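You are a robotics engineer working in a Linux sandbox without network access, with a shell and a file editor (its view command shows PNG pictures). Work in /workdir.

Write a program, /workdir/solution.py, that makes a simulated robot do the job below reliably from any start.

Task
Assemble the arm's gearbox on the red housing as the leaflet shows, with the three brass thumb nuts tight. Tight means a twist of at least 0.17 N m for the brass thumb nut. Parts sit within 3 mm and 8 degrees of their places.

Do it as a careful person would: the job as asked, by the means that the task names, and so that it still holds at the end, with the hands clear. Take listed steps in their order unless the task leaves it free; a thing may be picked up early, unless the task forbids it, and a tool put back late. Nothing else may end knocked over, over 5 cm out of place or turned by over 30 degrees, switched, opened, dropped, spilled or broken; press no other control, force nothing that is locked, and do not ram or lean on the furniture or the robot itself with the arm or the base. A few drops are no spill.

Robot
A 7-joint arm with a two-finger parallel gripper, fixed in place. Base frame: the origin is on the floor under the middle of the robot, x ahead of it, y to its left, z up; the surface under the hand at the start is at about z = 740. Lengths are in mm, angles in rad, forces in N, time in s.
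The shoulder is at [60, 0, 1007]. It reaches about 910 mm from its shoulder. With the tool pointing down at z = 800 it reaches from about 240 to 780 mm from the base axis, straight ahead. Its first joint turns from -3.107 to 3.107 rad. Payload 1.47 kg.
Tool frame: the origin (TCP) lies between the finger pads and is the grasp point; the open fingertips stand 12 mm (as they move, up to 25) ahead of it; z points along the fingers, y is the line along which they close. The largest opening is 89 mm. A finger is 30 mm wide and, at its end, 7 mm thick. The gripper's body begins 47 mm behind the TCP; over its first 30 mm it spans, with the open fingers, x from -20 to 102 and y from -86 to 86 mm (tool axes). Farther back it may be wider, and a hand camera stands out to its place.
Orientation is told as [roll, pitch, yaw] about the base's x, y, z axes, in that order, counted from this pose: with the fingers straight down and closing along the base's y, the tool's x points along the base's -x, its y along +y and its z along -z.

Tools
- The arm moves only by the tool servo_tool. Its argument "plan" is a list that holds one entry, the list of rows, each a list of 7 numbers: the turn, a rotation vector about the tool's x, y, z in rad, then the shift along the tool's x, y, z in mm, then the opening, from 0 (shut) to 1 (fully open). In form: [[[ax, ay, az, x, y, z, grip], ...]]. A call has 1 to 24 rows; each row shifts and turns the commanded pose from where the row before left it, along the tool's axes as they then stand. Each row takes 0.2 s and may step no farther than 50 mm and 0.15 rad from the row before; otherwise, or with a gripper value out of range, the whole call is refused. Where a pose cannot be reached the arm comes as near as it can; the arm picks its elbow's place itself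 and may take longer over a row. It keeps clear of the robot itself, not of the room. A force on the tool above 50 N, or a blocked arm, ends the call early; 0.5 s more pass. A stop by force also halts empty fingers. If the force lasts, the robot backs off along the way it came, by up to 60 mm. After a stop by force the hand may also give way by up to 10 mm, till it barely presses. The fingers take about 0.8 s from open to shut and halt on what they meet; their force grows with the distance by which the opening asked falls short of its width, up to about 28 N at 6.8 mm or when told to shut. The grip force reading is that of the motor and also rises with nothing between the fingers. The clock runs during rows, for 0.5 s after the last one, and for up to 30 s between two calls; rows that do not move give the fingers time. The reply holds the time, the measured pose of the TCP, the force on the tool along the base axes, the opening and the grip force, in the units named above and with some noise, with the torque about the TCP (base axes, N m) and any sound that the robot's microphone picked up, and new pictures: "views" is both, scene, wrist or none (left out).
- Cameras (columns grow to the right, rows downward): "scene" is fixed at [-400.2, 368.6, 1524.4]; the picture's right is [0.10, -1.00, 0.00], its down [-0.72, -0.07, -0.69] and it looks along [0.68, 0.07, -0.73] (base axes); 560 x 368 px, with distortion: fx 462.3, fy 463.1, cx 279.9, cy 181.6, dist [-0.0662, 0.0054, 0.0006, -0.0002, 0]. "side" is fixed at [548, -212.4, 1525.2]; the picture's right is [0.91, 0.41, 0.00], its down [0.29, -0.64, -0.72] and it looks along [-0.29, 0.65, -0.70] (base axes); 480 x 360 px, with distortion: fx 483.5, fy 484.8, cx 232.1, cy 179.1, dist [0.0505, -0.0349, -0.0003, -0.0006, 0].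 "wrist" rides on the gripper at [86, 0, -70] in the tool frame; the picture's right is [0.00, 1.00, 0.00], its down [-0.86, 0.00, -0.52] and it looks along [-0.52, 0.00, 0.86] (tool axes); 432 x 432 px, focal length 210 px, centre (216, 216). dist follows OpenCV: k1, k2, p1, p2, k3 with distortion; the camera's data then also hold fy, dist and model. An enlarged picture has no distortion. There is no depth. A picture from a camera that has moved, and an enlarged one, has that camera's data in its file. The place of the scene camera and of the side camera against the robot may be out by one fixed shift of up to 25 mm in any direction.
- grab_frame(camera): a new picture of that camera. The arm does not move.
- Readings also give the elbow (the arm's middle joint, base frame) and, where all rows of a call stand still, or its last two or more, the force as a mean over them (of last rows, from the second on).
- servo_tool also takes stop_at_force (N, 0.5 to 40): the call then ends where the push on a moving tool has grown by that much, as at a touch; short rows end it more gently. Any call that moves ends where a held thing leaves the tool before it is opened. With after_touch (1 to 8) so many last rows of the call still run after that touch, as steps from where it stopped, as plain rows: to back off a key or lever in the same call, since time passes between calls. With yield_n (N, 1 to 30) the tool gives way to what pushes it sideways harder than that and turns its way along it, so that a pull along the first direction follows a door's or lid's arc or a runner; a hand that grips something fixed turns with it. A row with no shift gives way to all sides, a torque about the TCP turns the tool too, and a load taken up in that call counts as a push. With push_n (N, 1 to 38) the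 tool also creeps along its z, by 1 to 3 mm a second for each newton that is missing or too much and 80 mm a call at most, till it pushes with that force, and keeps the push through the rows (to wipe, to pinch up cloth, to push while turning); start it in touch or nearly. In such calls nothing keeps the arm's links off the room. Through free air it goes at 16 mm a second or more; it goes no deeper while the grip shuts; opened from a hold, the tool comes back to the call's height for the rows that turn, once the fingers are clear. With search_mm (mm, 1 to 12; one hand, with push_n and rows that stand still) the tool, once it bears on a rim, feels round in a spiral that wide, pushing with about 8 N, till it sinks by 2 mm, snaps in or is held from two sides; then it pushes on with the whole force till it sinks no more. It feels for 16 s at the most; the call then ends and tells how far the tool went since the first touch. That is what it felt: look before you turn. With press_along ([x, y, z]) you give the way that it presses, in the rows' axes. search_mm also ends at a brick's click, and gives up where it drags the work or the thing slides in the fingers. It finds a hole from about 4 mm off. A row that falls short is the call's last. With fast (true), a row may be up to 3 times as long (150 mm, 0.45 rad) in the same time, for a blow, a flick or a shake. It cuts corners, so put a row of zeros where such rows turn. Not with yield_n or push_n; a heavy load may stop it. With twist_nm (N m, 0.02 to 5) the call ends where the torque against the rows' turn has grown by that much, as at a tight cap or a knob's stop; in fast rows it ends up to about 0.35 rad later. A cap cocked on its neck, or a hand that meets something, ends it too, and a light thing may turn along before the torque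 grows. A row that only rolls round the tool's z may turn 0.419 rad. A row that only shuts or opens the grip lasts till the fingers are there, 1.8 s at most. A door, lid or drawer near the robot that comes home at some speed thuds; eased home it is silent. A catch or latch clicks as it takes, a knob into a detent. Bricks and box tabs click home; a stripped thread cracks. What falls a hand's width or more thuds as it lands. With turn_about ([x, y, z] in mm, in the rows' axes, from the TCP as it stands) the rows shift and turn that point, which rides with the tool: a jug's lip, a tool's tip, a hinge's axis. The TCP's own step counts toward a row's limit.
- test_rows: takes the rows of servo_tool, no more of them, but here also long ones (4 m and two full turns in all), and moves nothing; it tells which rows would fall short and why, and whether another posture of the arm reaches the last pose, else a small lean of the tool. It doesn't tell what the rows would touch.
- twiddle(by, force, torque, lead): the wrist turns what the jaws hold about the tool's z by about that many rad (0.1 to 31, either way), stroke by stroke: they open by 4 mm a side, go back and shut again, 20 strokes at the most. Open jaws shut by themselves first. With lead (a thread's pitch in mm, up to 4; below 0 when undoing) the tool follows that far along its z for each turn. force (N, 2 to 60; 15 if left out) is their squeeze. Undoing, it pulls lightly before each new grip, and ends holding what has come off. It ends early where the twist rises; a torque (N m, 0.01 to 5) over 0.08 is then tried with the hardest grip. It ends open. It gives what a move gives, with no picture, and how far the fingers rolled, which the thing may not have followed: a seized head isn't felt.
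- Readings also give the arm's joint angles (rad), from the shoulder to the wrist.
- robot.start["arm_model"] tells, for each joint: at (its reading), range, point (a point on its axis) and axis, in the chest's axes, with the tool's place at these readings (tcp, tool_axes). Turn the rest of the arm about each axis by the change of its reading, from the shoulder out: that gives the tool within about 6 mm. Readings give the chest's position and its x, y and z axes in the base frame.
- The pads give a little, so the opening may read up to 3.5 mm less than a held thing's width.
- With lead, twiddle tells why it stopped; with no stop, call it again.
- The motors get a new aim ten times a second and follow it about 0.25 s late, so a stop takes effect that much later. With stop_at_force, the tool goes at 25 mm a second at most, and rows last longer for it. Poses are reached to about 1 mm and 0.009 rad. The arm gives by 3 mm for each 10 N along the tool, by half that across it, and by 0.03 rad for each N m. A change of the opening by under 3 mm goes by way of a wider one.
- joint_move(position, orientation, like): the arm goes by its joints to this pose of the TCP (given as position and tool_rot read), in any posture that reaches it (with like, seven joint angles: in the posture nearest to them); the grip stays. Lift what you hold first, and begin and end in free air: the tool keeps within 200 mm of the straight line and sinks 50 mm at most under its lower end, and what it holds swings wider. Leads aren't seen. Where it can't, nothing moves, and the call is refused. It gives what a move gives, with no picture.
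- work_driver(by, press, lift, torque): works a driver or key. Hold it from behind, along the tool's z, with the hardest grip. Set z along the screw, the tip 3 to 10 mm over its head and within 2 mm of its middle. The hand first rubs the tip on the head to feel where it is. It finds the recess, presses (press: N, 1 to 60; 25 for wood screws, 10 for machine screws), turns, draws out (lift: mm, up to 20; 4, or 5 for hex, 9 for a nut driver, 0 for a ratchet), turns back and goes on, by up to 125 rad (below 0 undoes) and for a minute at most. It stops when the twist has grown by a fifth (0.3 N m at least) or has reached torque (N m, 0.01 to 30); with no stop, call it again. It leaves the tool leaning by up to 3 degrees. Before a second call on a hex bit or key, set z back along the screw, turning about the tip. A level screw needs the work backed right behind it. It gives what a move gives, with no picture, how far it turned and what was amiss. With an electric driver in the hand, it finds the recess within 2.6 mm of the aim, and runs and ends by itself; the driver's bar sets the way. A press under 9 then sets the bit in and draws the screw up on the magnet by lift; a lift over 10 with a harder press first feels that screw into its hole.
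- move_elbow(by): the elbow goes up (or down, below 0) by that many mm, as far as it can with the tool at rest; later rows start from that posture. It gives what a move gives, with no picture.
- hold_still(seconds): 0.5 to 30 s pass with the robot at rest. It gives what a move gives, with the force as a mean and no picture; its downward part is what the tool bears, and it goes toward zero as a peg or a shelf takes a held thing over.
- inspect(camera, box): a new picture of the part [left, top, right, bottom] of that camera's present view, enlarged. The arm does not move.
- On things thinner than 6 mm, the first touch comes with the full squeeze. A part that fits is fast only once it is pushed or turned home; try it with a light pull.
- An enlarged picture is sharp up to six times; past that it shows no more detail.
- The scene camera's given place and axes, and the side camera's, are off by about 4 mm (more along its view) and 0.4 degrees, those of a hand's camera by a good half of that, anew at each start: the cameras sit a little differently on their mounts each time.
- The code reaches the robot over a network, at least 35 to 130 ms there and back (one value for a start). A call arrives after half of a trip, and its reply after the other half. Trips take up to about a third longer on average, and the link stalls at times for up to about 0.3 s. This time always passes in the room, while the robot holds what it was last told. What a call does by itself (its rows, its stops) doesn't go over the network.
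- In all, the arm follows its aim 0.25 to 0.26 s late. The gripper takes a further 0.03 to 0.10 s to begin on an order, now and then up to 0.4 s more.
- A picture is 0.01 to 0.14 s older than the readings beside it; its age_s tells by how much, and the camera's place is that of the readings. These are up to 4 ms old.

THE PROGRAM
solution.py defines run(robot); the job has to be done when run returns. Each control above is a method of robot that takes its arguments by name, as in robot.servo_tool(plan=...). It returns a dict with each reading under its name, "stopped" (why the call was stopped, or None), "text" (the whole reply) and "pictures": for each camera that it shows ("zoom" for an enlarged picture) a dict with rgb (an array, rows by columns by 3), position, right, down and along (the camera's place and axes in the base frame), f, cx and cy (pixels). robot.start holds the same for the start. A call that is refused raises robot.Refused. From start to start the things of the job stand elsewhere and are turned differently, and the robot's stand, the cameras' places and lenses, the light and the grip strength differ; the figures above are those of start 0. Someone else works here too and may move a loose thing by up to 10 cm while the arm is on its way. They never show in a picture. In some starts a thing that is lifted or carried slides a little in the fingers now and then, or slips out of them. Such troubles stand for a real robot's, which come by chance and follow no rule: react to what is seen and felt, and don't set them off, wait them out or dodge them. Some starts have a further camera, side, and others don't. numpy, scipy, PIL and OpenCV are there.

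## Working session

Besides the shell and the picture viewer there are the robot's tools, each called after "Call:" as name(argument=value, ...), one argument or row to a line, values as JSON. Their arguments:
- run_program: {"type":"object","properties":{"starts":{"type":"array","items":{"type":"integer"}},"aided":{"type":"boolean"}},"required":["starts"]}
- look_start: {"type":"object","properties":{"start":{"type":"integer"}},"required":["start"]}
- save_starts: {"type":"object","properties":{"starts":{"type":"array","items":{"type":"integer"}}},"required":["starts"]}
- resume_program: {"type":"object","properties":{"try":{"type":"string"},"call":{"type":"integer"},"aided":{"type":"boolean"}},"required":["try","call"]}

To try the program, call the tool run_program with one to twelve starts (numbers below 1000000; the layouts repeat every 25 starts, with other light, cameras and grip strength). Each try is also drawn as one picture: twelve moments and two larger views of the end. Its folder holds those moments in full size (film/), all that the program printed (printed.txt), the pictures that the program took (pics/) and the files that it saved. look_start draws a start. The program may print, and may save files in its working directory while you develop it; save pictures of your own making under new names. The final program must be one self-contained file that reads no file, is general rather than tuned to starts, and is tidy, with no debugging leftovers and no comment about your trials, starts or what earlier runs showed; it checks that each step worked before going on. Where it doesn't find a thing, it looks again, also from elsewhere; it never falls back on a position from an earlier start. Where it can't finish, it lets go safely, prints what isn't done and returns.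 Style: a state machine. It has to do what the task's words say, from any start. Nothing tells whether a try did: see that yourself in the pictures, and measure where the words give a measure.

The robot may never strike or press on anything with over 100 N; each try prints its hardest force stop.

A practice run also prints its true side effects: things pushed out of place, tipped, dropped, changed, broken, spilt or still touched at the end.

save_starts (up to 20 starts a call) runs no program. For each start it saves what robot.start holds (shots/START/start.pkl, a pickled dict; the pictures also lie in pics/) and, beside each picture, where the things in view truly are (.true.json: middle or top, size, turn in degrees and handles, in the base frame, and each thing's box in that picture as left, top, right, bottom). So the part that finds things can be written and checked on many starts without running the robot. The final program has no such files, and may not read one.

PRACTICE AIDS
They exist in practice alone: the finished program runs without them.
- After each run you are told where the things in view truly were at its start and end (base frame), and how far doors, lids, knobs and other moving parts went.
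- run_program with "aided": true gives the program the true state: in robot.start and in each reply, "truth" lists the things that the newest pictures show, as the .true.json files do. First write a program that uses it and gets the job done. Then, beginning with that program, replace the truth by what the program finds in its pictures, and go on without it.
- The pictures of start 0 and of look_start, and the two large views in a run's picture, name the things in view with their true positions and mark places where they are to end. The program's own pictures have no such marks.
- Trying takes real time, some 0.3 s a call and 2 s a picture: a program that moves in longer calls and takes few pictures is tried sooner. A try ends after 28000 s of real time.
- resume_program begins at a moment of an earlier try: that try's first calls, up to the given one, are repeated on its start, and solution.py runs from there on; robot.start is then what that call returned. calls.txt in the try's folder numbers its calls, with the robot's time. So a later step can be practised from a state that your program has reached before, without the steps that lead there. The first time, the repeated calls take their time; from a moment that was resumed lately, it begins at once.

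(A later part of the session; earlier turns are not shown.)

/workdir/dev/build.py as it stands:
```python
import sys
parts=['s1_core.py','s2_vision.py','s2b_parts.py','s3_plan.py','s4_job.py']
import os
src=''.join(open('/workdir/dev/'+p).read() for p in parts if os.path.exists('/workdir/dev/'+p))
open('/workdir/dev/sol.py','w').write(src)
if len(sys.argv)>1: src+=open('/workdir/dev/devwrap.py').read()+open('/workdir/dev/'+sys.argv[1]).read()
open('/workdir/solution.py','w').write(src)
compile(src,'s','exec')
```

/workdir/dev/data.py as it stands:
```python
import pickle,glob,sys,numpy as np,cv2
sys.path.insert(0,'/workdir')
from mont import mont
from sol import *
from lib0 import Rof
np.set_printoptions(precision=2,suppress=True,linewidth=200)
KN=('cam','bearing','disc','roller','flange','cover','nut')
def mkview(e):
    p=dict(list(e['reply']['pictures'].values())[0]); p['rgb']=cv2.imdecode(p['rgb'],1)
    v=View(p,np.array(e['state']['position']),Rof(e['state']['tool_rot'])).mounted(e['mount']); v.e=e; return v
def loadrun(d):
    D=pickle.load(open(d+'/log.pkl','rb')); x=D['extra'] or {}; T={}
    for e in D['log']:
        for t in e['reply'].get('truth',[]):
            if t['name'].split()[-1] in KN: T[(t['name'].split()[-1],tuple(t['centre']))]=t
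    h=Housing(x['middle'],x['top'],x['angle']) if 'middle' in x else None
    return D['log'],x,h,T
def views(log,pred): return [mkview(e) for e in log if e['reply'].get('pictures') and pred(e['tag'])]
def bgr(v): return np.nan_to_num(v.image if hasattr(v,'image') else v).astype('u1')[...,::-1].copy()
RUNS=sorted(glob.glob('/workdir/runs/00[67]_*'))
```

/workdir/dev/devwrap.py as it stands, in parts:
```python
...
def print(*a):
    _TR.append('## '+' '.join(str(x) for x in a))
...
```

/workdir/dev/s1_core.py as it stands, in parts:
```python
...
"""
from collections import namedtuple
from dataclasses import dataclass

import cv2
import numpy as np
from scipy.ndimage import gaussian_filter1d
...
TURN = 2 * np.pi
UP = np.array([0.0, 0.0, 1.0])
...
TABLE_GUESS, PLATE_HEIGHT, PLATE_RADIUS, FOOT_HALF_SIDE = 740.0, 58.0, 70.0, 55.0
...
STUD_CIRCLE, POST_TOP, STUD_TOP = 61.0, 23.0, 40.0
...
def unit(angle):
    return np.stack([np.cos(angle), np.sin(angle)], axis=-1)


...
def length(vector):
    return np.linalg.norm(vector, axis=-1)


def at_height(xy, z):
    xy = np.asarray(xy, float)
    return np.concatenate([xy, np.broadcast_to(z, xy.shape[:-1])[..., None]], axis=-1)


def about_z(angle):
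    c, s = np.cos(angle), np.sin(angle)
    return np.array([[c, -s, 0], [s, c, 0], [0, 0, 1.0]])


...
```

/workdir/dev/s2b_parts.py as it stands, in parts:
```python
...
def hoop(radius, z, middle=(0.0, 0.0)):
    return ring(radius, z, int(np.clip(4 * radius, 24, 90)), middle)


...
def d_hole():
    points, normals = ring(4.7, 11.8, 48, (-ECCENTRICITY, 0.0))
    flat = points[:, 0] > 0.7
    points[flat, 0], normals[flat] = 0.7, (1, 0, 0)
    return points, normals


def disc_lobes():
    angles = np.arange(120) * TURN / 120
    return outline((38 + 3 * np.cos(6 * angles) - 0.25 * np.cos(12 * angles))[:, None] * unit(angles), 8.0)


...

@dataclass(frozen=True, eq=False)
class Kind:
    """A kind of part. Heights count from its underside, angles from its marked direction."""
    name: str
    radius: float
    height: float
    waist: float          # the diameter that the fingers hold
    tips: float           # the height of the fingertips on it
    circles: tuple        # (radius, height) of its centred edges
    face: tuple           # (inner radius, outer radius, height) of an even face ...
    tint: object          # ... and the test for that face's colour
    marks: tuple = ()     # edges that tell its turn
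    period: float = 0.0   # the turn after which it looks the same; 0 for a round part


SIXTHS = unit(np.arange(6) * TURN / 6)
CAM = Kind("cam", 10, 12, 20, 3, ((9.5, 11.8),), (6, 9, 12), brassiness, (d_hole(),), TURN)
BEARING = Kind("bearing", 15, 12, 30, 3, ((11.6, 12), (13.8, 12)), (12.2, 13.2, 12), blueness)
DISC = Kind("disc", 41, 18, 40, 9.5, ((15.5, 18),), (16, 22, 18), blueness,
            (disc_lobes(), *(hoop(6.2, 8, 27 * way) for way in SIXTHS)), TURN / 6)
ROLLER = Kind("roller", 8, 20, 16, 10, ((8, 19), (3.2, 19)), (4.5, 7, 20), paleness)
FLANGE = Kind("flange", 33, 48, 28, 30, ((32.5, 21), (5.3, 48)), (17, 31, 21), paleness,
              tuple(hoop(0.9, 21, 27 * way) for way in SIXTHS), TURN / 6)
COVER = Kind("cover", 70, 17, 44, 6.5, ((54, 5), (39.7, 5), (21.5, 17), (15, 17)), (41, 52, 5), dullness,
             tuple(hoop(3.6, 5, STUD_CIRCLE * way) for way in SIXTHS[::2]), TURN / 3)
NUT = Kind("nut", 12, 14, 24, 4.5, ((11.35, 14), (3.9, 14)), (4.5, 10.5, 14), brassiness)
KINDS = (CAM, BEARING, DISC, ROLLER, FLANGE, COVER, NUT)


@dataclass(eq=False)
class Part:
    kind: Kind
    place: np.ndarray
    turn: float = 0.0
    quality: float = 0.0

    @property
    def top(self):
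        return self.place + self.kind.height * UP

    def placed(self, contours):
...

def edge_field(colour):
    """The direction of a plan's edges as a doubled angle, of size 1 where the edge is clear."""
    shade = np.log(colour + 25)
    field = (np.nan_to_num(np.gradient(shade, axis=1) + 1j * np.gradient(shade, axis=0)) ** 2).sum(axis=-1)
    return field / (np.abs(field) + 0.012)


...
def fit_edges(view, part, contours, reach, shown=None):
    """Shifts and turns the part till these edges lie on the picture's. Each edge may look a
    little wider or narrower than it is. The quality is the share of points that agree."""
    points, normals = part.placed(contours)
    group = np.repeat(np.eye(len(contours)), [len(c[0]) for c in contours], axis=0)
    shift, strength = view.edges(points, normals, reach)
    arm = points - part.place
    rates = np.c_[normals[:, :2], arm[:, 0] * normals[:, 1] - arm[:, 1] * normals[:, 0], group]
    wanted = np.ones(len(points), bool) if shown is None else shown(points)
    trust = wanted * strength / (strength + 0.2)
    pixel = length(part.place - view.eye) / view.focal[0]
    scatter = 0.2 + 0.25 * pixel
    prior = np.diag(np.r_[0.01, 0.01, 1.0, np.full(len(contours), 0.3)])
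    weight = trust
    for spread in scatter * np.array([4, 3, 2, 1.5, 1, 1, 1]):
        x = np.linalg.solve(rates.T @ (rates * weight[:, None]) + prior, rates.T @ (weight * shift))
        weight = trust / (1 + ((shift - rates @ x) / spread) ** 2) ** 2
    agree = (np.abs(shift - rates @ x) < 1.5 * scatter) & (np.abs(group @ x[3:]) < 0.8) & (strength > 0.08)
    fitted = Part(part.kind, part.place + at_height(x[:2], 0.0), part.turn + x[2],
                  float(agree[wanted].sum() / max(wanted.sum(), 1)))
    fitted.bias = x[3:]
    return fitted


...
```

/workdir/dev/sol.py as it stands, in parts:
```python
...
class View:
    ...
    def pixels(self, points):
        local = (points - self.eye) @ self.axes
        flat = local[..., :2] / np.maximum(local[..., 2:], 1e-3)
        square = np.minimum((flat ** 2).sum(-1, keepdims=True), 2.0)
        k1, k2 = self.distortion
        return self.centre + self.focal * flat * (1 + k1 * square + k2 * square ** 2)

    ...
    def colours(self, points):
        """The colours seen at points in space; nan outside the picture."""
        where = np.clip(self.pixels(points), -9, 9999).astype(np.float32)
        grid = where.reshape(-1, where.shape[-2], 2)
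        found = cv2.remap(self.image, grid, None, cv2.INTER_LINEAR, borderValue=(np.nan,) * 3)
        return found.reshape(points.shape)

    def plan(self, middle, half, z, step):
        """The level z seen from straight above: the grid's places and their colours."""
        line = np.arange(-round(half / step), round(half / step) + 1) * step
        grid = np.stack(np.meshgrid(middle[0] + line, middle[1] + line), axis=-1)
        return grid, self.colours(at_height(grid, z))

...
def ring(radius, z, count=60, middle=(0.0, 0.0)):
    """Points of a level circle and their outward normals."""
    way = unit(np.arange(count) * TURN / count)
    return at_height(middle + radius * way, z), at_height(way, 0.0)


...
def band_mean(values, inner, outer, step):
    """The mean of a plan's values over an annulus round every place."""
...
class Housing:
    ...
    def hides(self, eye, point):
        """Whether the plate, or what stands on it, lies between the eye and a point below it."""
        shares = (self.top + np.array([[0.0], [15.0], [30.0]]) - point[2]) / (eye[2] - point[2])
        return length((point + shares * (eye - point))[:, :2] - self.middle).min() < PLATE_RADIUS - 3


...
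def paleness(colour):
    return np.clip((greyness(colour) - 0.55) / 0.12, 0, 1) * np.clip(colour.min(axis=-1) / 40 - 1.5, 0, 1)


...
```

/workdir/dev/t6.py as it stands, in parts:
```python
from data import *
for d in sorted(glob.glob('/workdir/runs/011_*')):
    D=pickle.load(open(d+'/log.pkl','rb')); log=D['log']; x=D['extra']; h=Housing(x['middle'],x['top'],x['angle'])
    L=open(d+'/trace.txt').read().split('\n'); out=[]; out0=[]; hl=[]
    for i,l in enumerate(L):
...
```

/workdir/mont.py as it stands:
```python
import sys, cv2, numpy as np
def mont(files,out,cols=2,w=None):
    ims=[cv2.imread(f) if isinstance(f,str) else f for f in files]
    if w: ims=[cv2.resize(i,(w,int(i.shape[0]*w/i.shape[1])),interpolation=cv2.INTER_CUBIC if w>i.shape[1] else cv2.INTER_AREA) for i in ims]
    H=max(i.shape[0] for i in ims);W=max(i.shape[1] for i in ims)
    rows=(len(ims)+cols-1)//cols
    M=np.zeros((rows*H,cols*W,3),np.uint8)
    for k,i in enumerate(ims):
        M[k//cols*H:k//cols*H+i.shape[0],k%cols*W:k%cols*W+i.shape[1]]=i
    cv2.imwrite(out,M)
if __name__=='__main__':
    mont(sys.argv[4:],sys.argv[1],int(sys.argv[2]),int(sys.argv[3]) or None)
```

View /tmp/a.png

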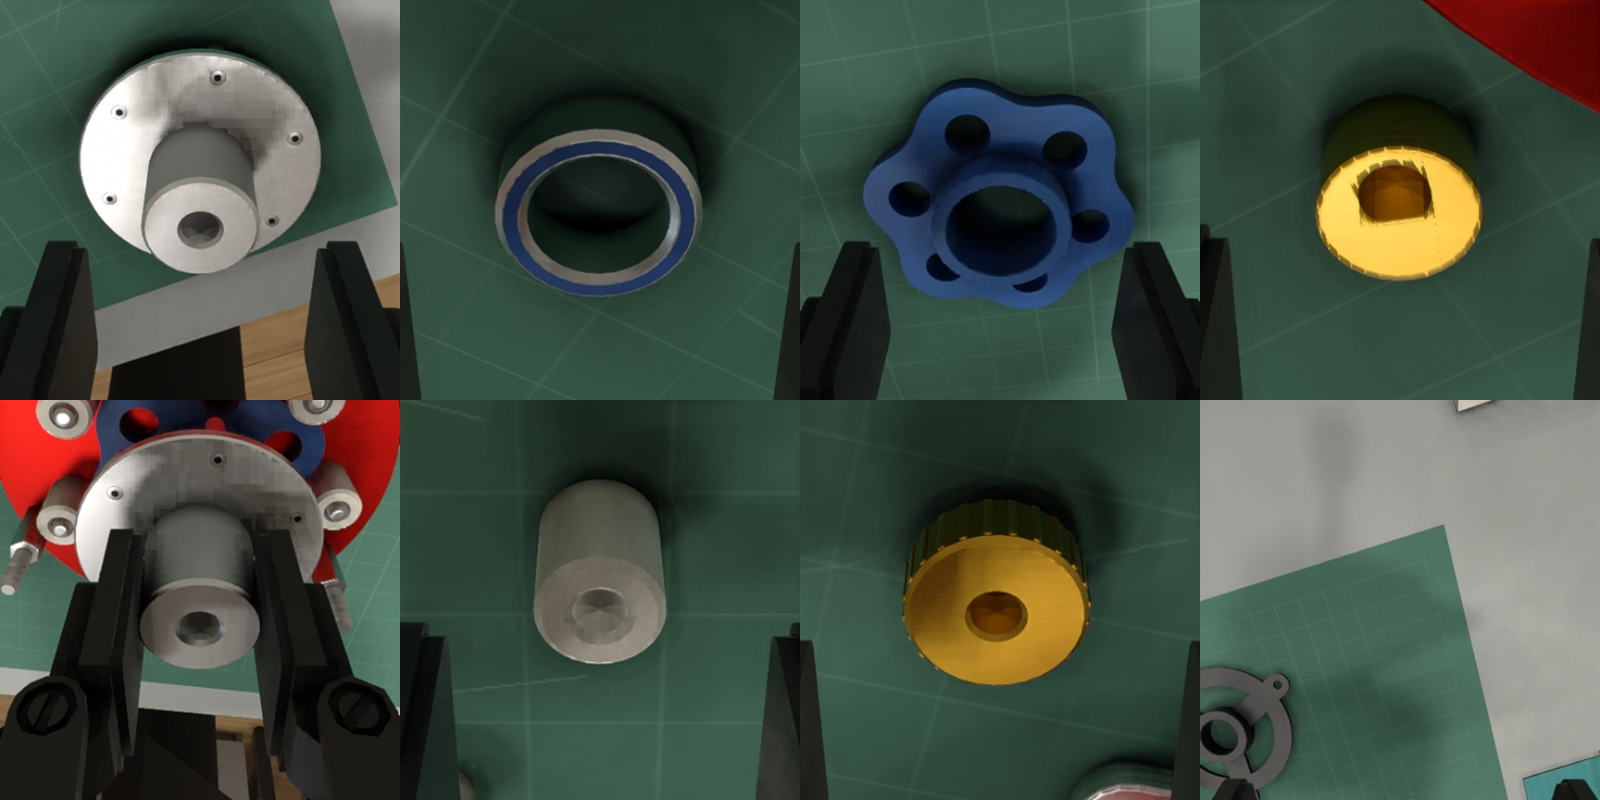

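```bash
cd /workdir/dev && cp s2b_parts.py s2b_old.txt && cp s3_plan.py s3_old.txt && cp s4_job.py s4_old.txt && python3 - <<'E'
s=open('s2b_parts.py').read()
a=s.index('@dataclass(frozen=True, eq=False)'); b=s.index('def edge_field')
s=s[:a]+'''@dataclass(frozen=True, eq=False)
class Kind:
    """A kind of part. Heights count from its underside, angles from its marked direction."""
    name: str
    radius: float
    height: float
    waist: float          # the diameter that the fingers hold
    tips: float           # the height of the fingertips on it
    body: tuple           # (inner radius, outer radius, bottom, top) of the rings that it is made of
    circles: tuple        # (radius, height) of its clearest centred edges
    face: tuple           # (inner radius, outer radius, height) of an even face ...
    tint: object          # ... and the test for that face's colour
    marks: tuple = ()     # edges that tell its turn
    period: float = 0.0   # the turn after which it looks the same; 0 for a round part

    @property
    def reversible(self):
        return len(self.body) == 1

    def holds(self, points, margin):
        """Whether points, in the part's axes, lie within a margin of its body."""
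        out, z = length(points[..., :2]), points[..., 2]
        return np.any([(out > inner - margin) & (out < outer + margin) & (z > bottom - margin) & (z < top + margin)
                       for inner, outer, bottom, top in self.body], axis=0)


SIXTHS = unit(np.arange(6) * TURN / 6)
CAM = Kind("cam", 10, 12, 20, 3, ((0, 10, 0, 12),), ((9.5, 11.8),), (6, 9, 12), brassiness, (d_hole(),), TURN)
BEARING = Kind("bearing", 15, 12, 30, 3, ((10.5, 15, 0, 12),), ((11.6, 12), (13.8, 12)), (12.2, 13.2, 12), blueness)
DISC = Kind("disc", 41, 18, 40, 9.5, ((15.5, 38, 0, 8), (15.5, 19.7, 8, 18)), ((15.5, 18),), (16, 22, 18), blueness,
            (disc_lobes(), *(hoop(6.2, 8, 27 * way) for way in SIXTHS)), TURN / 6)
ROLLER = Kind("roller", 8, 20, 16, 10, ((3.2, 8, 0, 20),), ((8, 19), (3.2, 19)), (4.5, 7, 20), paleness)
FLANGE = Kind("flange", 33, 48, 28, 30, ((0, 33, 16, 21), (5.3, 14, 21, 48)), ((32.5, 21), (5.3, 48)), (17, 31, 21),
              paleness, tuple(hoop(0.9, 21, 27 * way) for way in SIXTHS), TURN / 6)
COVER = Kind("cover", 70, 17, 44, 6.5, ((39.7, 54, 0, 5), (15, 21.7, 0, 17)), ((54, 5), (39.7, 5), (21.5, 17), (15, 17)),
             (41, 52, 5), dullness, tuple(hoop(3.6, 5, STUD_CIRCLE * way) for way in SIXTHS[::2]), TURN / 3)
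NUT = Kind("nut", 12, 14, 24, 4.5, ((3.6, 7, 0, 4.5), (3.6, 11.8, 4.5, 14)), ((11.35, 14), (3.9, 14)), (4.5, 10.5, 14),
           brassiness)
KINDS = (CAM, BEARING, DISC, ROLLER, FLANGE, COVER, NUT)


@dataclass(eq=False)
class Part:
    """A part, with the middle of its underside at `place`."""
    kind: Kind
    place: np.ndarray
    turn: float = 0.0
    quality: float = 0.0
    axis: tuple = (0.0, 0.0, 1.0)

    @property
    def axes(self):
        return Rotation.align_vectors([self.axis], [UP])[0].as_matrix() @ about_z(self.turn)

    @property
    def tilt(self):
        return np.arccos(np.clip(self.axis[2], -1, 1))

    @property
    def top(self):
        return self.place + self.kind.height * np.array(self.axis)

    @property
    def centre(self):
        return (self.place + self.top) / 2

    def placed(self, contours):
        """The points and normals of these edges where the part is."""
        points, normals = (np.concatenate(side) for side in zip(*contours))
        axes = self.axes
        return self.place + points @ axes.T, normals @ axes.T

    def hull(self):
        """Points all over the part's outside."""
        rings = [ring(radius, z, 8 + int(radius)) for _, outer, bottom, top in self.kind.body for z in (bottom, top)
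                 for radius in np.linspace(outer, 0, 2 + int(outer / 7))]
        if self.kind is COVER:
            rings += [ring(9, 0.0, 8, STUD_CIRCLE * way) for way in SIXTHS[::2]]
        elif self.kind in (DISC, FLANGE):
            rings += [ring(radius, 0.0, 40) for radius in ((41,) if self.kind is DISC else (30, 24))]
        return self.placed(rings)[0]


'''+s[b:]
s=s.replace('''    fitted = Part(part.kind, part.place + at_height(x[:2], 0.0), part.turn + x[2],
                  float(agree[wanted].sum() / max(wanted.sum(), 1)))
    fitted.bias = x[3:]
    return fitted
''','''    return Part(part.kind, part.place + at_height(x[:2], 0.0), part.turn + x[2],
                float(agree[wanted].sum() / max(wanted.sum(), 1)))
''')
open('s2b_parts.py','w').write(s)
open('s2c_fallen.py','w').write('''

# ---------------------------------------------------------------- parts that have fallen

def stray_places(view, kind, middle, half, housing, known):
    """Places on the table or the housing where the view shows this kind's colour, other than on known parts."""
    view = copy(view)
    view.image = view.image.copy()
    alike = [part.hull() for part in known if part.kind.tint is kind.tint]
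    for points in alike:
        cv2.fillConvexPoly(view.image, cv2.convexHull(view.pixels(points).round().astype(np.int32)), (0, 60, 0))
    size = kind.body[0][1] if kind is COVER else kind.radius
    places = []
    for level in (housing.table, housing.top + 15):
        grid, colour = view.plan(middle, half, level + kind.height / 2, 1.0)
        tint = kind.tint(colour)
        score = band_mean(tint, 0, size, 1.0) - band_mean(tint, size + 6, size + 11, 1.0)
        peaks = (score > 0.2) & (score == cv2.dilate(score, np.ones((int(2 * size),) * 2, np.uint8)))
        for place, merit in zip(at_height(grid[peaks], level + kind.height / 2), score[peaks]):
            on_housing = length(place[:2] - housing.middle) < PLATE_RADIUS + 5
            if on_housing if level > housing.top else not housing.hides(view.eye, place):
                places.append((merit, place))
    return [place for _, place in sorted(places, key=lambda pair: -pair[0])]


def body_edges(kind):
    """A part's edges, in axes through its centre with the camera on their x side: the points,
    their stretches of edge, and which of them show at each 5 degrees between axis and camera."""
    points, stretches = [], []
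    for inner, outer, bottom, top in kind.body:
        for radius, z in product((inner, outer) if inner else (outer,), (bottom, top)):
            circle, normals = ring(radius, z, 10 + int(radius))
            points.append(circle)
            stretches.append(np.cross(UP, normals) * TURN * radius / len(circle))
        for side in (-outer, outer):
            points.append([(0, side, bottom + share * (top - bottom)) for share in (0.125, 0.375, 0.625, 0.875)])
            stretches.append([UP * (top - bottom) / 4] * 4)
    points, angles = np.concatenate(points), np.radians(np.arange(0, 181, 5))
    rays = np.stack([np.sin(angles), 0 * angles, np.cos(angles)], axis=-1)
    ways = points[:, None] + np.geomspace(0.5, 60, 30)[:, None] * rays[:, None, None]
    return points - kind.height / 2 * UP, np.concatenate(stretches), ~kind.holds(ways, -0.1).any(axis=-1)


class BodyFit:
    """Finds a part's pose, however it lies, from the edges in several close views."""

    def __init__(self, views, kind, around):
        self.views, self.kind, self.around = views, kind, around
        self.points, self.stretches, self.shown = body_edges(kind)
        self.scales = [view.focal[0] / length(view.eye - around) for view in views]
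        self.sharp = [self.edge_picture(view, scale) for view, scale in zip(views, self.scales)]
        self.random = np.random.default_rng(0)

    @staticmethod
    def edge_picture(view, scale):
        shade = cv2.GaussianBlur(np.log(view.image + 25), (0, 0), max(0.7, 0.2 * scale)) * scale
        field = ((np.gradient(shade, axis=1) + 1j * np.gradient(shade, axis=0)) ** 2).sum(axis=-1)
        field /= np.abs(field) + 0.05
        return np.dstack([field.real, field.imag, view.kind_tint]).astype(np.float32)
''')
E
```

```text
(no output)
```

```bash
cd /workdir/dev && python3 - <<'E'
s=open('s2c_fallen.py').read()
s=s[:s.index('class BodyFit')]+'''def edge_view(view, kind, scale, blur):
    """A copy of the view whose channels hold the edges' doubled direction and the kind's tint,
    blurred by so many mm; `scale` is in pixels to the mm."""
    shade = cv2.GaussianBlur(np.log(view.image + 25), (0, 0), max(0.7, 0.2 * scale)) * scale
    field = ((np.gradient(shade, axis=1) + 1j * np.gradient(shade, axis=0)) ** 2).sum(axis=-1)
    field /= np.abs(field) + 0.03
    channels = np.dstack([field.real, field.imag, kind.tint(view.image)]).astype(np.float32)
    view = copy(view)
    view.image = cv2.GaussianBlur(channels, (0, 0), blur * scale)
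    view.image[..., :2] /= 0.6 * length(view.image[..., :2])[..., None] + 0.45 / (1 + 0.7 * blur)
    return view


def body_merit(views, kind, edges, centres, axes):
    """How well the edge views agree with a part at each of these centres and axes."""
    points, stretches, shown = edges
    inside = np.concatenate([ring((inner + outer) / 2, (bottom + top - kind.height) / 2, 8)[0]
                             for inner, outer, bottom, top in kind.body])
    merit = 0.0
    for view in views:
        rays = view.eye - centres
        across = normalised(np.cross(axes, rays))
        frames = np.stack([np.cross(across, axes), across, axes], axis=1)
        places = centres[:, None] + points @ frames
        runs = (view.pixels(places + stretches @ frames) - view.pixels(places)) @ [1, 1j]
        runs *= length(rays)[:, None] / view.focal[0]
        field = np.nan_to_num(view.colours(places))[..., :2] @ [1, 1j]
        agreement = -(field * np.conj(runs) ** 2).real / (np.abs(runs) + 1e-6) - 0.25 * np.abs(runs)
        angles = np.degrees(np.arccos(np.clip((normalised(rays) * axes).sum(axis=1), -1, 1)))
        merit += (agreement * shown[np.round(angles / 5).astype(int)]).sum(axis=1) / (TURN * kind.radius)
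        merit += 0.4 * np.nan_to_num(view.colours(centres[:, None] + inside @ frames))[..., 2].mean(axis=1)
    return merit / len(views)


def depth_below_centre(kind, axes):
    """How far a part with each of these axes reaches below its centre."""
    rims = [(outer, z - kind.height / 2) for _, outer, *ends in kind.body for z in ends]
    return np.max([radius * length(axes[:, :2]) - z * axes[:, 2] for radius, z in rims], axis=0)


def fit_body(views, kind, around, housing, others):
    """The pose of a part near a place, however it lies there: many guesses climb toward the
    edges of the views, which are blurred less and less."""
    def merit(centres, axes):
        lowest = centres[:, 2] - depth_below_centre(kind, axes)
        crowding = sum(length(centres - other.centre) < 0.6 * (kind.waist + other.kind.waist) / 2
                       for other in others if other.kind.tint is kind.tint)
        sunk = np.maximum(0, floor - 1 - lowest)
        return body_merit(blurred, kind, edges, centres, axes) - 0.3 * sunk - crowding

    random, edges = np.random.default_rng(0), body_edges(kind)
    on_housing = around[2] > housing.top
    floor = housing.top - 8 if on_housing else housing.table
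    axes = normalised(random.normal(size=(9000, 3)))
    axes[::3] = normalised(axes[::3] * [0.15, 0.15, 1])
    centres = around + random.normal(size=axes.shape) * (4 + 0.2 * kind.radius)
    centres[:, 2] = depth_below_centre(kind, axes) + (
        housing.top + random.uniform(0, 42, len(axes)) if on_housing else housing.table)
    for blur, count in ((2.5, 240), (1.6, 120), (1.0, 50), (0.6, 20), (0.3, 10)):
        blurred = [edge_view(view, kind, view.focal[0] / length(view.eye - around), blur) for view in views]
        kept = np.argsort(-merit(centres, axes))[:count]
        centres, axes = centres[kept], axes[kept]
        for _ in range(4):
            noise = random.normal(size=(2, count, 10, 3)) * random.uniform(0.2, 1, (count, 10, 1)) * blur
            noise[:, :, 0] = 0
            centres, axes = centres[:, None] + noise[0], normalised(axes[:, None] + noise[1] / kind.radius)
            axes[:, -1] *= -1
            merits = merit(centres.reshape(-1, 3), axes.reshape(-1, 3)).reshape(count, 10)
            best = np.arange(count), merits.argmax(axis=1)
            centres, axes, merits = centres[best], axes[best], merits[best]
    centre, axis = centres[merits.argmax()], axes[merits.argmax()]
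    if kind.reversible and axis[2] < 0:
        axis = -axis
    return Part(kind, centre - kind.height / 2 * axis, 0.0, float(merits.max()), tuple(axis))
'''
open('s2c_fallen.py','w').write(s)
s=open('s1_core.py').read()
s=s.replace('''from collections import namedtuple
from dataclasses import dataclass
''','''from collections import namedtuple
from copy import copy
from dataclasses import dataclass
from itertools import product
''').replace('''def at_height(''','''def normalised(vector):
    return vector / (length(vector)[..., None] + 1e-9)


def at_height(''')
open('s1_core.py','w').write(s)
s=open('build.py').read().replace("'s2b_parts.py',","'s2b_parts.py','s2c_fallen.py',")
open('build.py','w').write(s)
E
python3 build.py d2.py; cat > t7.py <<'E'
from data import *
import time
KD={k.name:k for k in KINDS}
log,x,h,T=loadrun('/workdir/runs/011_start34')
known=[Part(KD[n],p,t) for n,p,t in x['loose']+x['fitted']]
for p in known[-2:]: p.place=p.place+6*UP
v=views(log,lambda t:t.startswith('look_for'))[0]
print(stray_places(v,NUT,h.middle,150,h,known))
vs=views(log,lambda t:t.startswith('fallen'))
for d in ([0,0,0],[6,-5,0],[-8,3,0]):
    t=time.time(); p=fit_body(vs,NUT,np.array([375,479,820.])+d,h,known); print(p.centre,np.array(p.axis),p.quality,time.time()-t)
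log,x,h,T=loadrun('/workdir/runs/010_start29')
v=views(log,lambda t:t.startswith('look_for'))[0]
known=[Part(KD[k[0]],np.array(k[1])-[0,0,KD[k[0]].height/2]) for k,t in {(t['name'].split()[-1],tuple(t['centre'])):t for t in log[-1]['reply']['truth']}.items() if k[0] in KD and t['tilt']<5]
print(stray_places(v,ROLLER,np.array([182,490]),170,h,known))
E
python3 t7.py
```

```text
[array([375.77, 478.47, 819.83]), array([423.77, 480.47, 819.83]), array([396.77, 456.47, 819.83]), array([403.77, 503.47, 819.83])]
[375.33 479.49 832.21] [ 0.01 -0.02 -1.  ] 2.654437689608602 10.09567141532898
[375.19 479.51 832.34] [ 0. -0. -1.] 2.6558177941131076 9.916593551635742
[375.23 479.56 832.51] [ 0.02 -0.02 -1.  ] 2.6614915548772244 8.956547737121582
[array([100.  , 486.  , 749.05]), array([200.  , 479.  , 749.05]), array([174.  , 477.  , 749.05]), array([109.  , 572.  , 749.05]), array([131.  , 327.  , 749.05]), array([145.  , 449.  , 749.05]), array([ 19.  , 438.  , 749.05]), array([ 19.  , 418.  , 749.05]), array([210.  , 495.  , 822.05]), array([ 70.  , 388.  , 749.05]), array([ 92.  , 366.  , 749.05]), array([111.  , 347.  , 749.05]), array([ 73.  , 366.  , 749.05]), array([ 56.  , 402.  , 749.05]), array([277.  , 327.  , 749.05])]
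```

```bash
cd /workdir/dev && cat > v9.py <<'E'
from data import *
log,x,h,T=loadrun('/workdir/runs/010_start29')
v=views(log,lambda t:t.startswith('look_for'))[0]
im=cv2.resize(bgr(v),None,fx=1.5,fy=1.5); px=v.pixels(np.array([158,512,748.]))*1.5
cv2.circle(im,tuple(px.astype(int)),25,(0,255,255),1)
t=cv2.resize((paleness(v.image)*255).astype('u1'),None,fx=1.5,fy=1.5)
cv2.imwrite('/tmp/a.png',np.hstack([im,np.dstack([t]*3)])); print(h)
E
python3 v9.py
```

```text
Housing(middle=array([267.41, 479.47]), top=np.float64(797.0509583382325), angle=np.float64(5.503382866529525))
```

View /tmp/a.png

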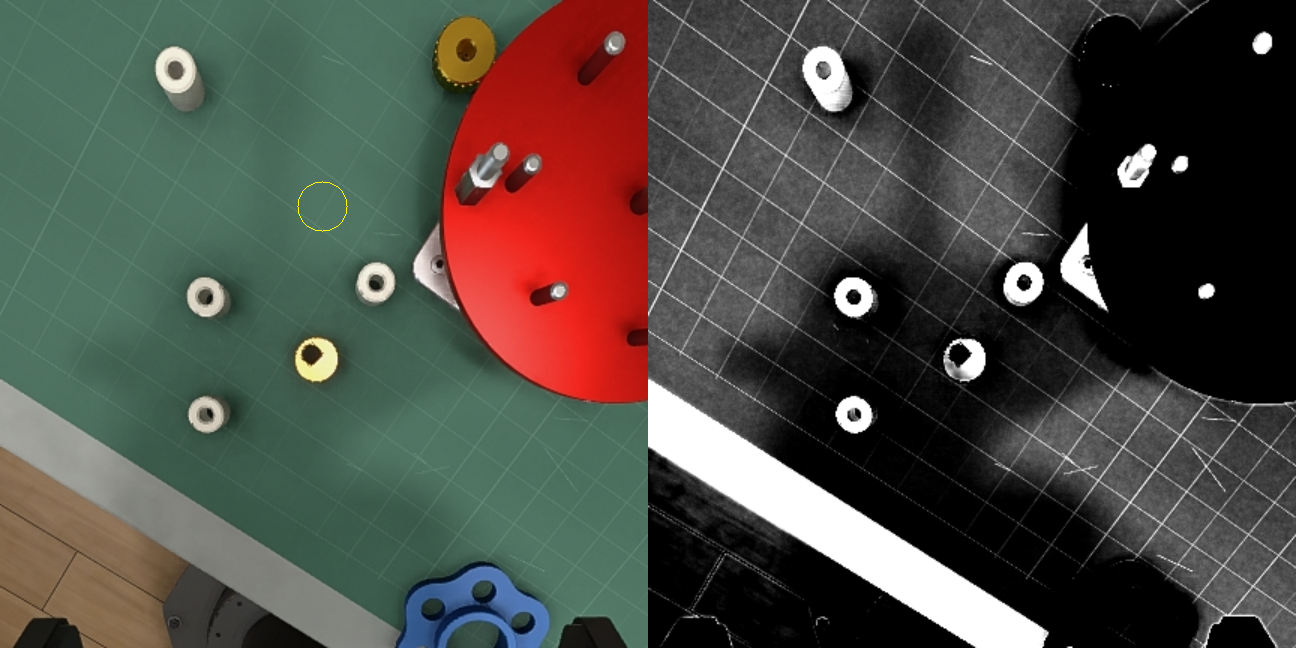

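```bash
cd /workdir/dev && sed -i "s/startswith('look_for'))\[0\]/startswith('look_for'))[-1]/" v9.py t7.py && sed -i 's/^for d in (.*/for d in ():/' t7.py && python3 t7.py && python3 v9.py
```

```text
[array([375.77, 478.47, 819.83]), array([423.77, 480.47, 819.83]), array([396.77, 456.47, 819.83]), array([403.77, 503.47, 819.83])]
[array([159.  , 510.  , 749.05]), array([ 86.  , 376.  , 749.05]), array([ 19.  , 442.  , 749.05]), array([ 19.  , 423.  , 749.05]), array([ 59.  , 383.  , 749.05]), array([200.  , 479.  , 749.05]), array([304.  , 328.  , 749.05]), array([261.  , 332.  , 749.05]), array([211.  , 496.  , 822.05]), array([277.  , 416.  , 822.05]), array([245.  , 395.  , 749.05]), array([234.  , 339.  , 749.05]), array([333.  , 575.  , 749.05]), array([229.  , 417.  , 822.05]), array([271.  , 482.  , 822.05]), array([335.  , 592.  , 749.05]), array([ 55.  , 551.  , 749.05])]
Housing(middle=array([267.41, 479.47]), top=np.float64(797.0509583382325), angle=np.float64(5.503382866529525))
```

View /tmp/a.png

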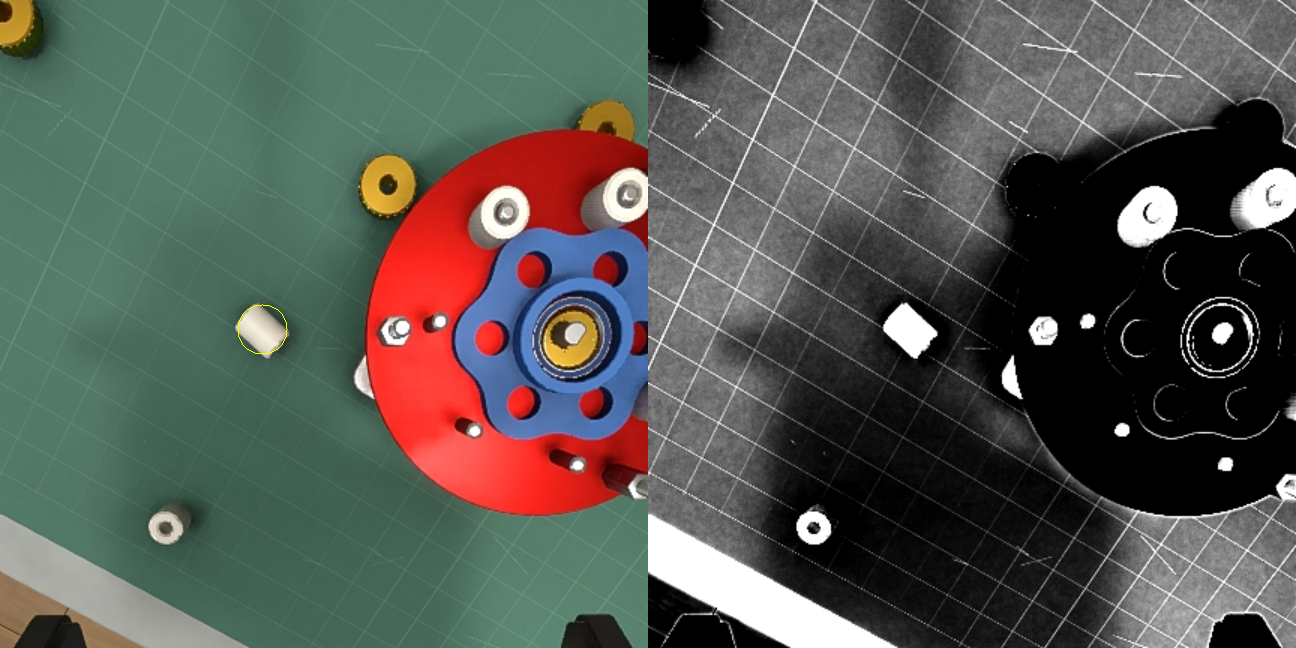

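```bash
cd /workdir/dev && cat > v10.py <<'E'
from data import *
ims=[]
for d in sorted(glob.glob('/workdir/runs/011_*')):
    log,x,h,T=loadrun(d); L=open(d+'/trace.txt').read().split('\n'); first=None
    for i,l in enumerate(L):
        if l.startswith('## held'):
            v=np.array([float(t) for t in l[8:].replace('[',' ').replace(']',' ').split()]); n=int(L[i-1].split()[0]); e=log[n-1]
            if e['tag'].startswith('grip'): first=(v,e)
            elif length(v[:2]-first[0][:2])>0.6 or abs(v[4]-first[0][4])>0.25 or abs(v[3]-first[0][3])>2 and e['tag'][-4:]!='ring' or abs(v[5]-first[0][5])>0.5:
                print(d[-7:],e['tag'],n,first[0],v); ims.append(np.vstack([cv2.resize(bgr(mkview(k)),(200,200)) for k in (first[1],e)]))
cv2.imwrite('/tmp/a.png',np.hstack(ims[:8]))
E
python3 v10.py; grep -B9 -A3 "search {} 22.0" /workdir/runs/011_start35/trace.txt | cut -c1-200
```

```text
start27 carry roller 102 [-1.13 -0.03  0.    0.    0.54 16.  ] [-0.85  0.07  0.    0.    0.96 16.  ]
start27 carry nut 287 [-0.08  0.09 -0.   -0.    0.75 22.6 ] [-0.76  0.03  0.   -0.    0.98 22.6 ]
start28 carry roller 137 [-0.25 -0.14 -0.   -0.    0.86 15.5 ] [-1.12 -0.21  0.01 -0.    0.57 15.5 ]
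start28 carry nut 335 [ 0.06 -0.28 -0.    0.    0.73 23.5 ] [-0.61 -0.09 -0.    0.    0.91 23.5 ]
start31 carry roller 105 [-1.21 -0.76 -0.   -0.    0.47 15.5 ] [-0.94 -0.25  0.    0.    0.91 15.5 ]
start31 carry roller 144 [ 0.77 -0.63  0.    0.    0.46 15.7 ] [-0.47 -0.32 -0.    0.    0.96 15.7 ]
start32 rest roller 112 [ 0.05  0.52 -0.   -0.    0.39 15.8 ] [-0.24 -0.18  0.   -0.    0.96 15.8 ]
start32 carry roller 163 [ 0.04 -0.2  -0.    0.    0.91 15.7 ] [-0.95 -0.07  0.   -0.    0.13 15.7 ]
start32 carry nut 323 [-0.69 -0.21 -0.    0.    0.93 23.1 ] [ 0.07 -0.15  0.   -0.    0.74 23.1 ]
start32 carry nut 354 [ 0.63 -0.2  -0.   -0.    0.76 23.3 ] [-0.1  -0.14 -0.    0.    0.93 23.3 ]
start33 carry roller 121 [ 0.63 -0.13 -0.    0.    0.5  16.  ] [-0.52 -0.05  0.    0.    0.96 16.  ]
start34 carry cam 48 [-0.98 -0.36  0.   -5.2   0.95 19.9 ] [-0.94 -0.22 -0.   -1.5   0.85 19.9 ]
start34 carry roller 151 [ 1.03  0.95 -0.   -0.    0.54 15.5 ] [-0.48 -0.23 -0.   -0.    0.87 15.5 ]
start34 carry nut 299 [ 0.36 -0.26  0.    0.    0.73 23.9 ] [-0.32 -0.26 -0.   -0.    0.92 23.9 ]
start35 carry cam 68 [-0.12  0.07 -0.    0.8   0.97 19.9 ] [-0.26 -0.02  0.   -2.3   0.9  19.9 ]
start35 carry disc 107 [-0.4   0.05 -0.    0.1   0.82 39.2 ] [-0.38  0.08 -0.    4.2   0.76 39.2 ]
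==== carry cam
66 112.5 servo 24  p[455.4, 152.6, 855.2] r[0.0, 0.002, -2.995] F[-0.3, 0.0, -0.8] T[0.02, 0.03, 0.0] w19.9/27.8 j3=-0.192 j7=0.218 
67 113.9 servo 4  p[476.3, 148.7, 855.0] r[0.0, 0.0, -2.995] F[-0.1, 0.6, 0.2] T[0.01, -0.01, -0.02] w19.9/27.7 j3=-0.201 j7=0.182 
68 inspect {'camera': 'wrist', 'box': [181, 223, 253, 295]} carry cam
## held [-0.26 -0.02  0.  ] -2.3 0.9 19.9
==== insert cam
69 116.0 servo 13 {'stop_at_force': 10} p[479.0, 149.9, 849.4] r[0.0, 0.002, -2.995] F[0.1, 0.7, 0.9] T[-0.02, 0.0, 0.03] w19.9/28.2 j3=-0.199 j7=0.176 stopped in row 7: the force on the tool changed 
## insert cam True 23.0 [0.1 0.7 0.9] [2.1 2.9]
70 117.6 servo 5 {'push_n': 15} p[480.5, 149.2, 848.4] r[-0.002, 0.01, -2.997] F[-1.1, -1.8, 12.9] T[-0.02, 0.02, 0.01] w19.9/27.8 j3=-0.199 j7=0.175 mean force: [-1.67, -1.1, 11.9]
## search {} 22.0 [-1.1 -1.8 12.9]
71 121.7 servo 5 {'push_n': 15, 'search_mm': 4} p[477.1, 146.9, 823.9] r[-0.003, 0.023, -3.0] F[-0.6, -0.1, 1.2] T[0.01, 0.02, 0.0] w19.9/28.0 j3=-0.192 j7=0.169 mean force: [-0.56, -1.02, 7.43] | the
## search {'search_mm': 4} -2.5 [-0.6 -0.1  1.2]
==== release cam
```

View /tmp/a.png

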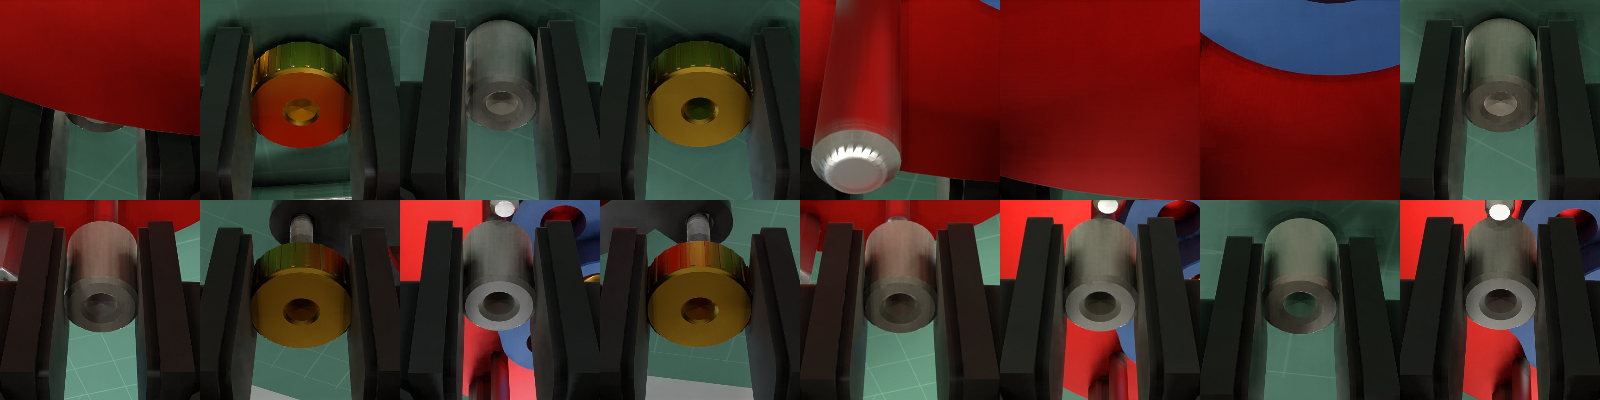

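```bash
cd /workdir/dev && awk '/==== grip disc/,/==== choose roller/' /workdir/runs/011_start35/trace.txt | head -32 | cut -c1-170; cat > v11.py <<'E'
from data import *
log,x,h,T=loadrun('/workdir/runs/011_start35')
ims=[bgr(v) for v in views(log,lambda t:t.endswith('disc'))]
cv2.imwrite('/tmp/a.png',np.hstack([cv2.resize(i,(400,400)) for i in ims[-4:]]))
for e in log:
    if e['tag'].endswith('disc') and 'truth' in e['reply'] and e['reply'].get('pictures'):
        print(e['n'],e['tag'],[(t['centre'],t['yaw'],t['tilt']) for t in e['reply']['truth'] if 'disc' in t['name']],e['state']['tool_rot'],e['state']['position'])
E
python3 v11.py
```

```text
==== grip disc
98 158.2 servo 11  p[404.9, 238.7, 882.4] r[0.0, -0.002, 2.749] F[1.5, 0.9, -1.4] T[0.0, 0.01, 0.01] w56.2/0.0 j3=0.089 j7=0.993 
99 159.8 servo 5  p[405.2, 240.0, 801.4] r[0.0, -0.002, 2.749] F[0.3, 0.7, 0.6] T[0.0, 0.0, 0.02] w56.2/0.0 j3=0.093 j7=1.016 
100 inspect {'camera': 'wrist', 'box': [135, 138, 300, 303]} grip disc
## hover disc Grasp(pose=Pose(place=array([404.78, 239.87, 773.09]), heading=np.float64(-0.39214778019418095), lean=0.0), opening=56.0, aside=0.0) [-0.14  0.31  0.  ] 0.8
101 162.6 servo 10 {'stop_at_force': 8} p[405.8, 240.5, 773.6] r[0.0, 0.0, 2.749] F[0.1, 0.1, -0.7] T[-0.03, 0.0, 0.01] w56.2/0.1 j3=0.089 j7=1.026 
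102 164.3 servo 1  p[405.5, 240.3, 773.6] r[-0.002, 0.0, 2.749] F[0.1, 0.4, -0.2] T[-0.02, -0.02, -0.02] w39.2/27.2 j3=0.089 j7=1.026 mean force: [0.08, 0.06, 0.03]
103 inspect {'camera': 'wrist', 'box': [124, 156, 310, 342]} grip disc
## held [-0.4   0.05 -0.  ] 0.1 0.82 39.2
104 166.3 servo 6  p[403.1, 243.5, 800.0] r[-0.002, 0.0, 2.749] F[-0.7, 0.8, -0.6] T[0.04, -0.01, 0.04] w39.2/27.9 j3=0.098 j7=1.026 
==== carry disc
105 171.8 servo 24  p[477.6, 146.4, 876.9] r[-0.005, 0.0, -2.168] F[0.2, 0.7, -0.6] T[0.02, 0.0, 0.0] w39.2/27.2 j3=-0.044 j7=-0.644 
106 173.2 servo 4  p[478.2, 146.5, 860.3] r[-0.006, 0.0, -2.166] F[1.2, -0.8, 0.4] T[-0.02, -0.03, -0.01] w39.2/26.9 j3=-0.042 j7=-0.648 
107 inspect {'camera': 'wrist', 'box': [122, 155, 311, 344]} carry disc
## held [-0.38  0.08 -0.  ] 4.2 0.76 39.2
==== insert disc
108 176.6 servo 13 {'stop_at_force': 10} p[477.8, 148.5, 831.4] r[0.0, 0.007, -2.166] F[-1.2, -1.5, 8.3] T[0.0, 0.15, -0.03] w39.2/26.4 j3=-0.037 j7=-0.646 
## insert disc False -0.2 [-1.2 -1.5  8.3] [-0.36  0.82]
==== release disc
109 178.0 servo 1  p[477.6, 148.5, 831.4] r[0.0, 0.005, -2.166] F[0.2, -0.5, 0.1] T[0.02, 0.01, -0.02] w48.0/0.0 j3=-0.037 j7=-0.644 mean force: [-0.08, -0.43, -0.09]
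110 179.8 servo 6  p[478.0, 148.2, 887.0] r[0.0, 0.007, -2.164] F[-0.5, 0.2, -0.7] T[0.01, 0.04, 0.02] w48.0/0.1 j3=-0.033 j7=-0.641 
111 inspect {'camera': 'wrist', 'box': [146, 134, 288, 276]} release disc
## seated [ 0.18 -0.97  0.  ] 4.4 0.89
112 182.3 servo 8  p[402.2, 119.5, 898.6] r[-0.002, 0.005, -2.803] F[-0.1, 0.1, 0.4] T[0.03, -0.02, 0.0] w48.0/0.1 j3=0.005 j7=-0.009 
113 inspect {'camera': 'wrist', 'box': [111, 0, 320, 209]} release disc
## above [-0.53  0.53  0.  ] 4.3 1.0
==== choose roller
97 locate disc [([405.0, 240.0, 749.0], -168.0, 0)] [0.0, -0.004, -2.534] [325.4, 213.0, 902.3]
100 grip disc [([405.0, 240.0, 749.0], -168.0, 0)] [0.0, -0.002, 2.749] [405.2, 240.0, 801.4]
103 grip disc [([405.0, 241.0, 749.0], -168.0, 0)] [-0.002, 0.0, 2.749] [405.5, 240.3, 773.6]
107 carry disc [([478.0, 146.0, 836.0], -85.0, 0)] [-0.006, 0.0, -2.166] [478.2, 146.5, 860.3]
111 release disc [([477.0, 148.0, 807.0], -85.0, 0)] [0.0, 0.007, -2.164] [478.0, 148.2, 887.0]
113 release disc [([477.0, 148.0, 807.0], -85.0, 0)] [-0.002, 0.005, -2.803] [402.2, 119.5, 898.6]
```

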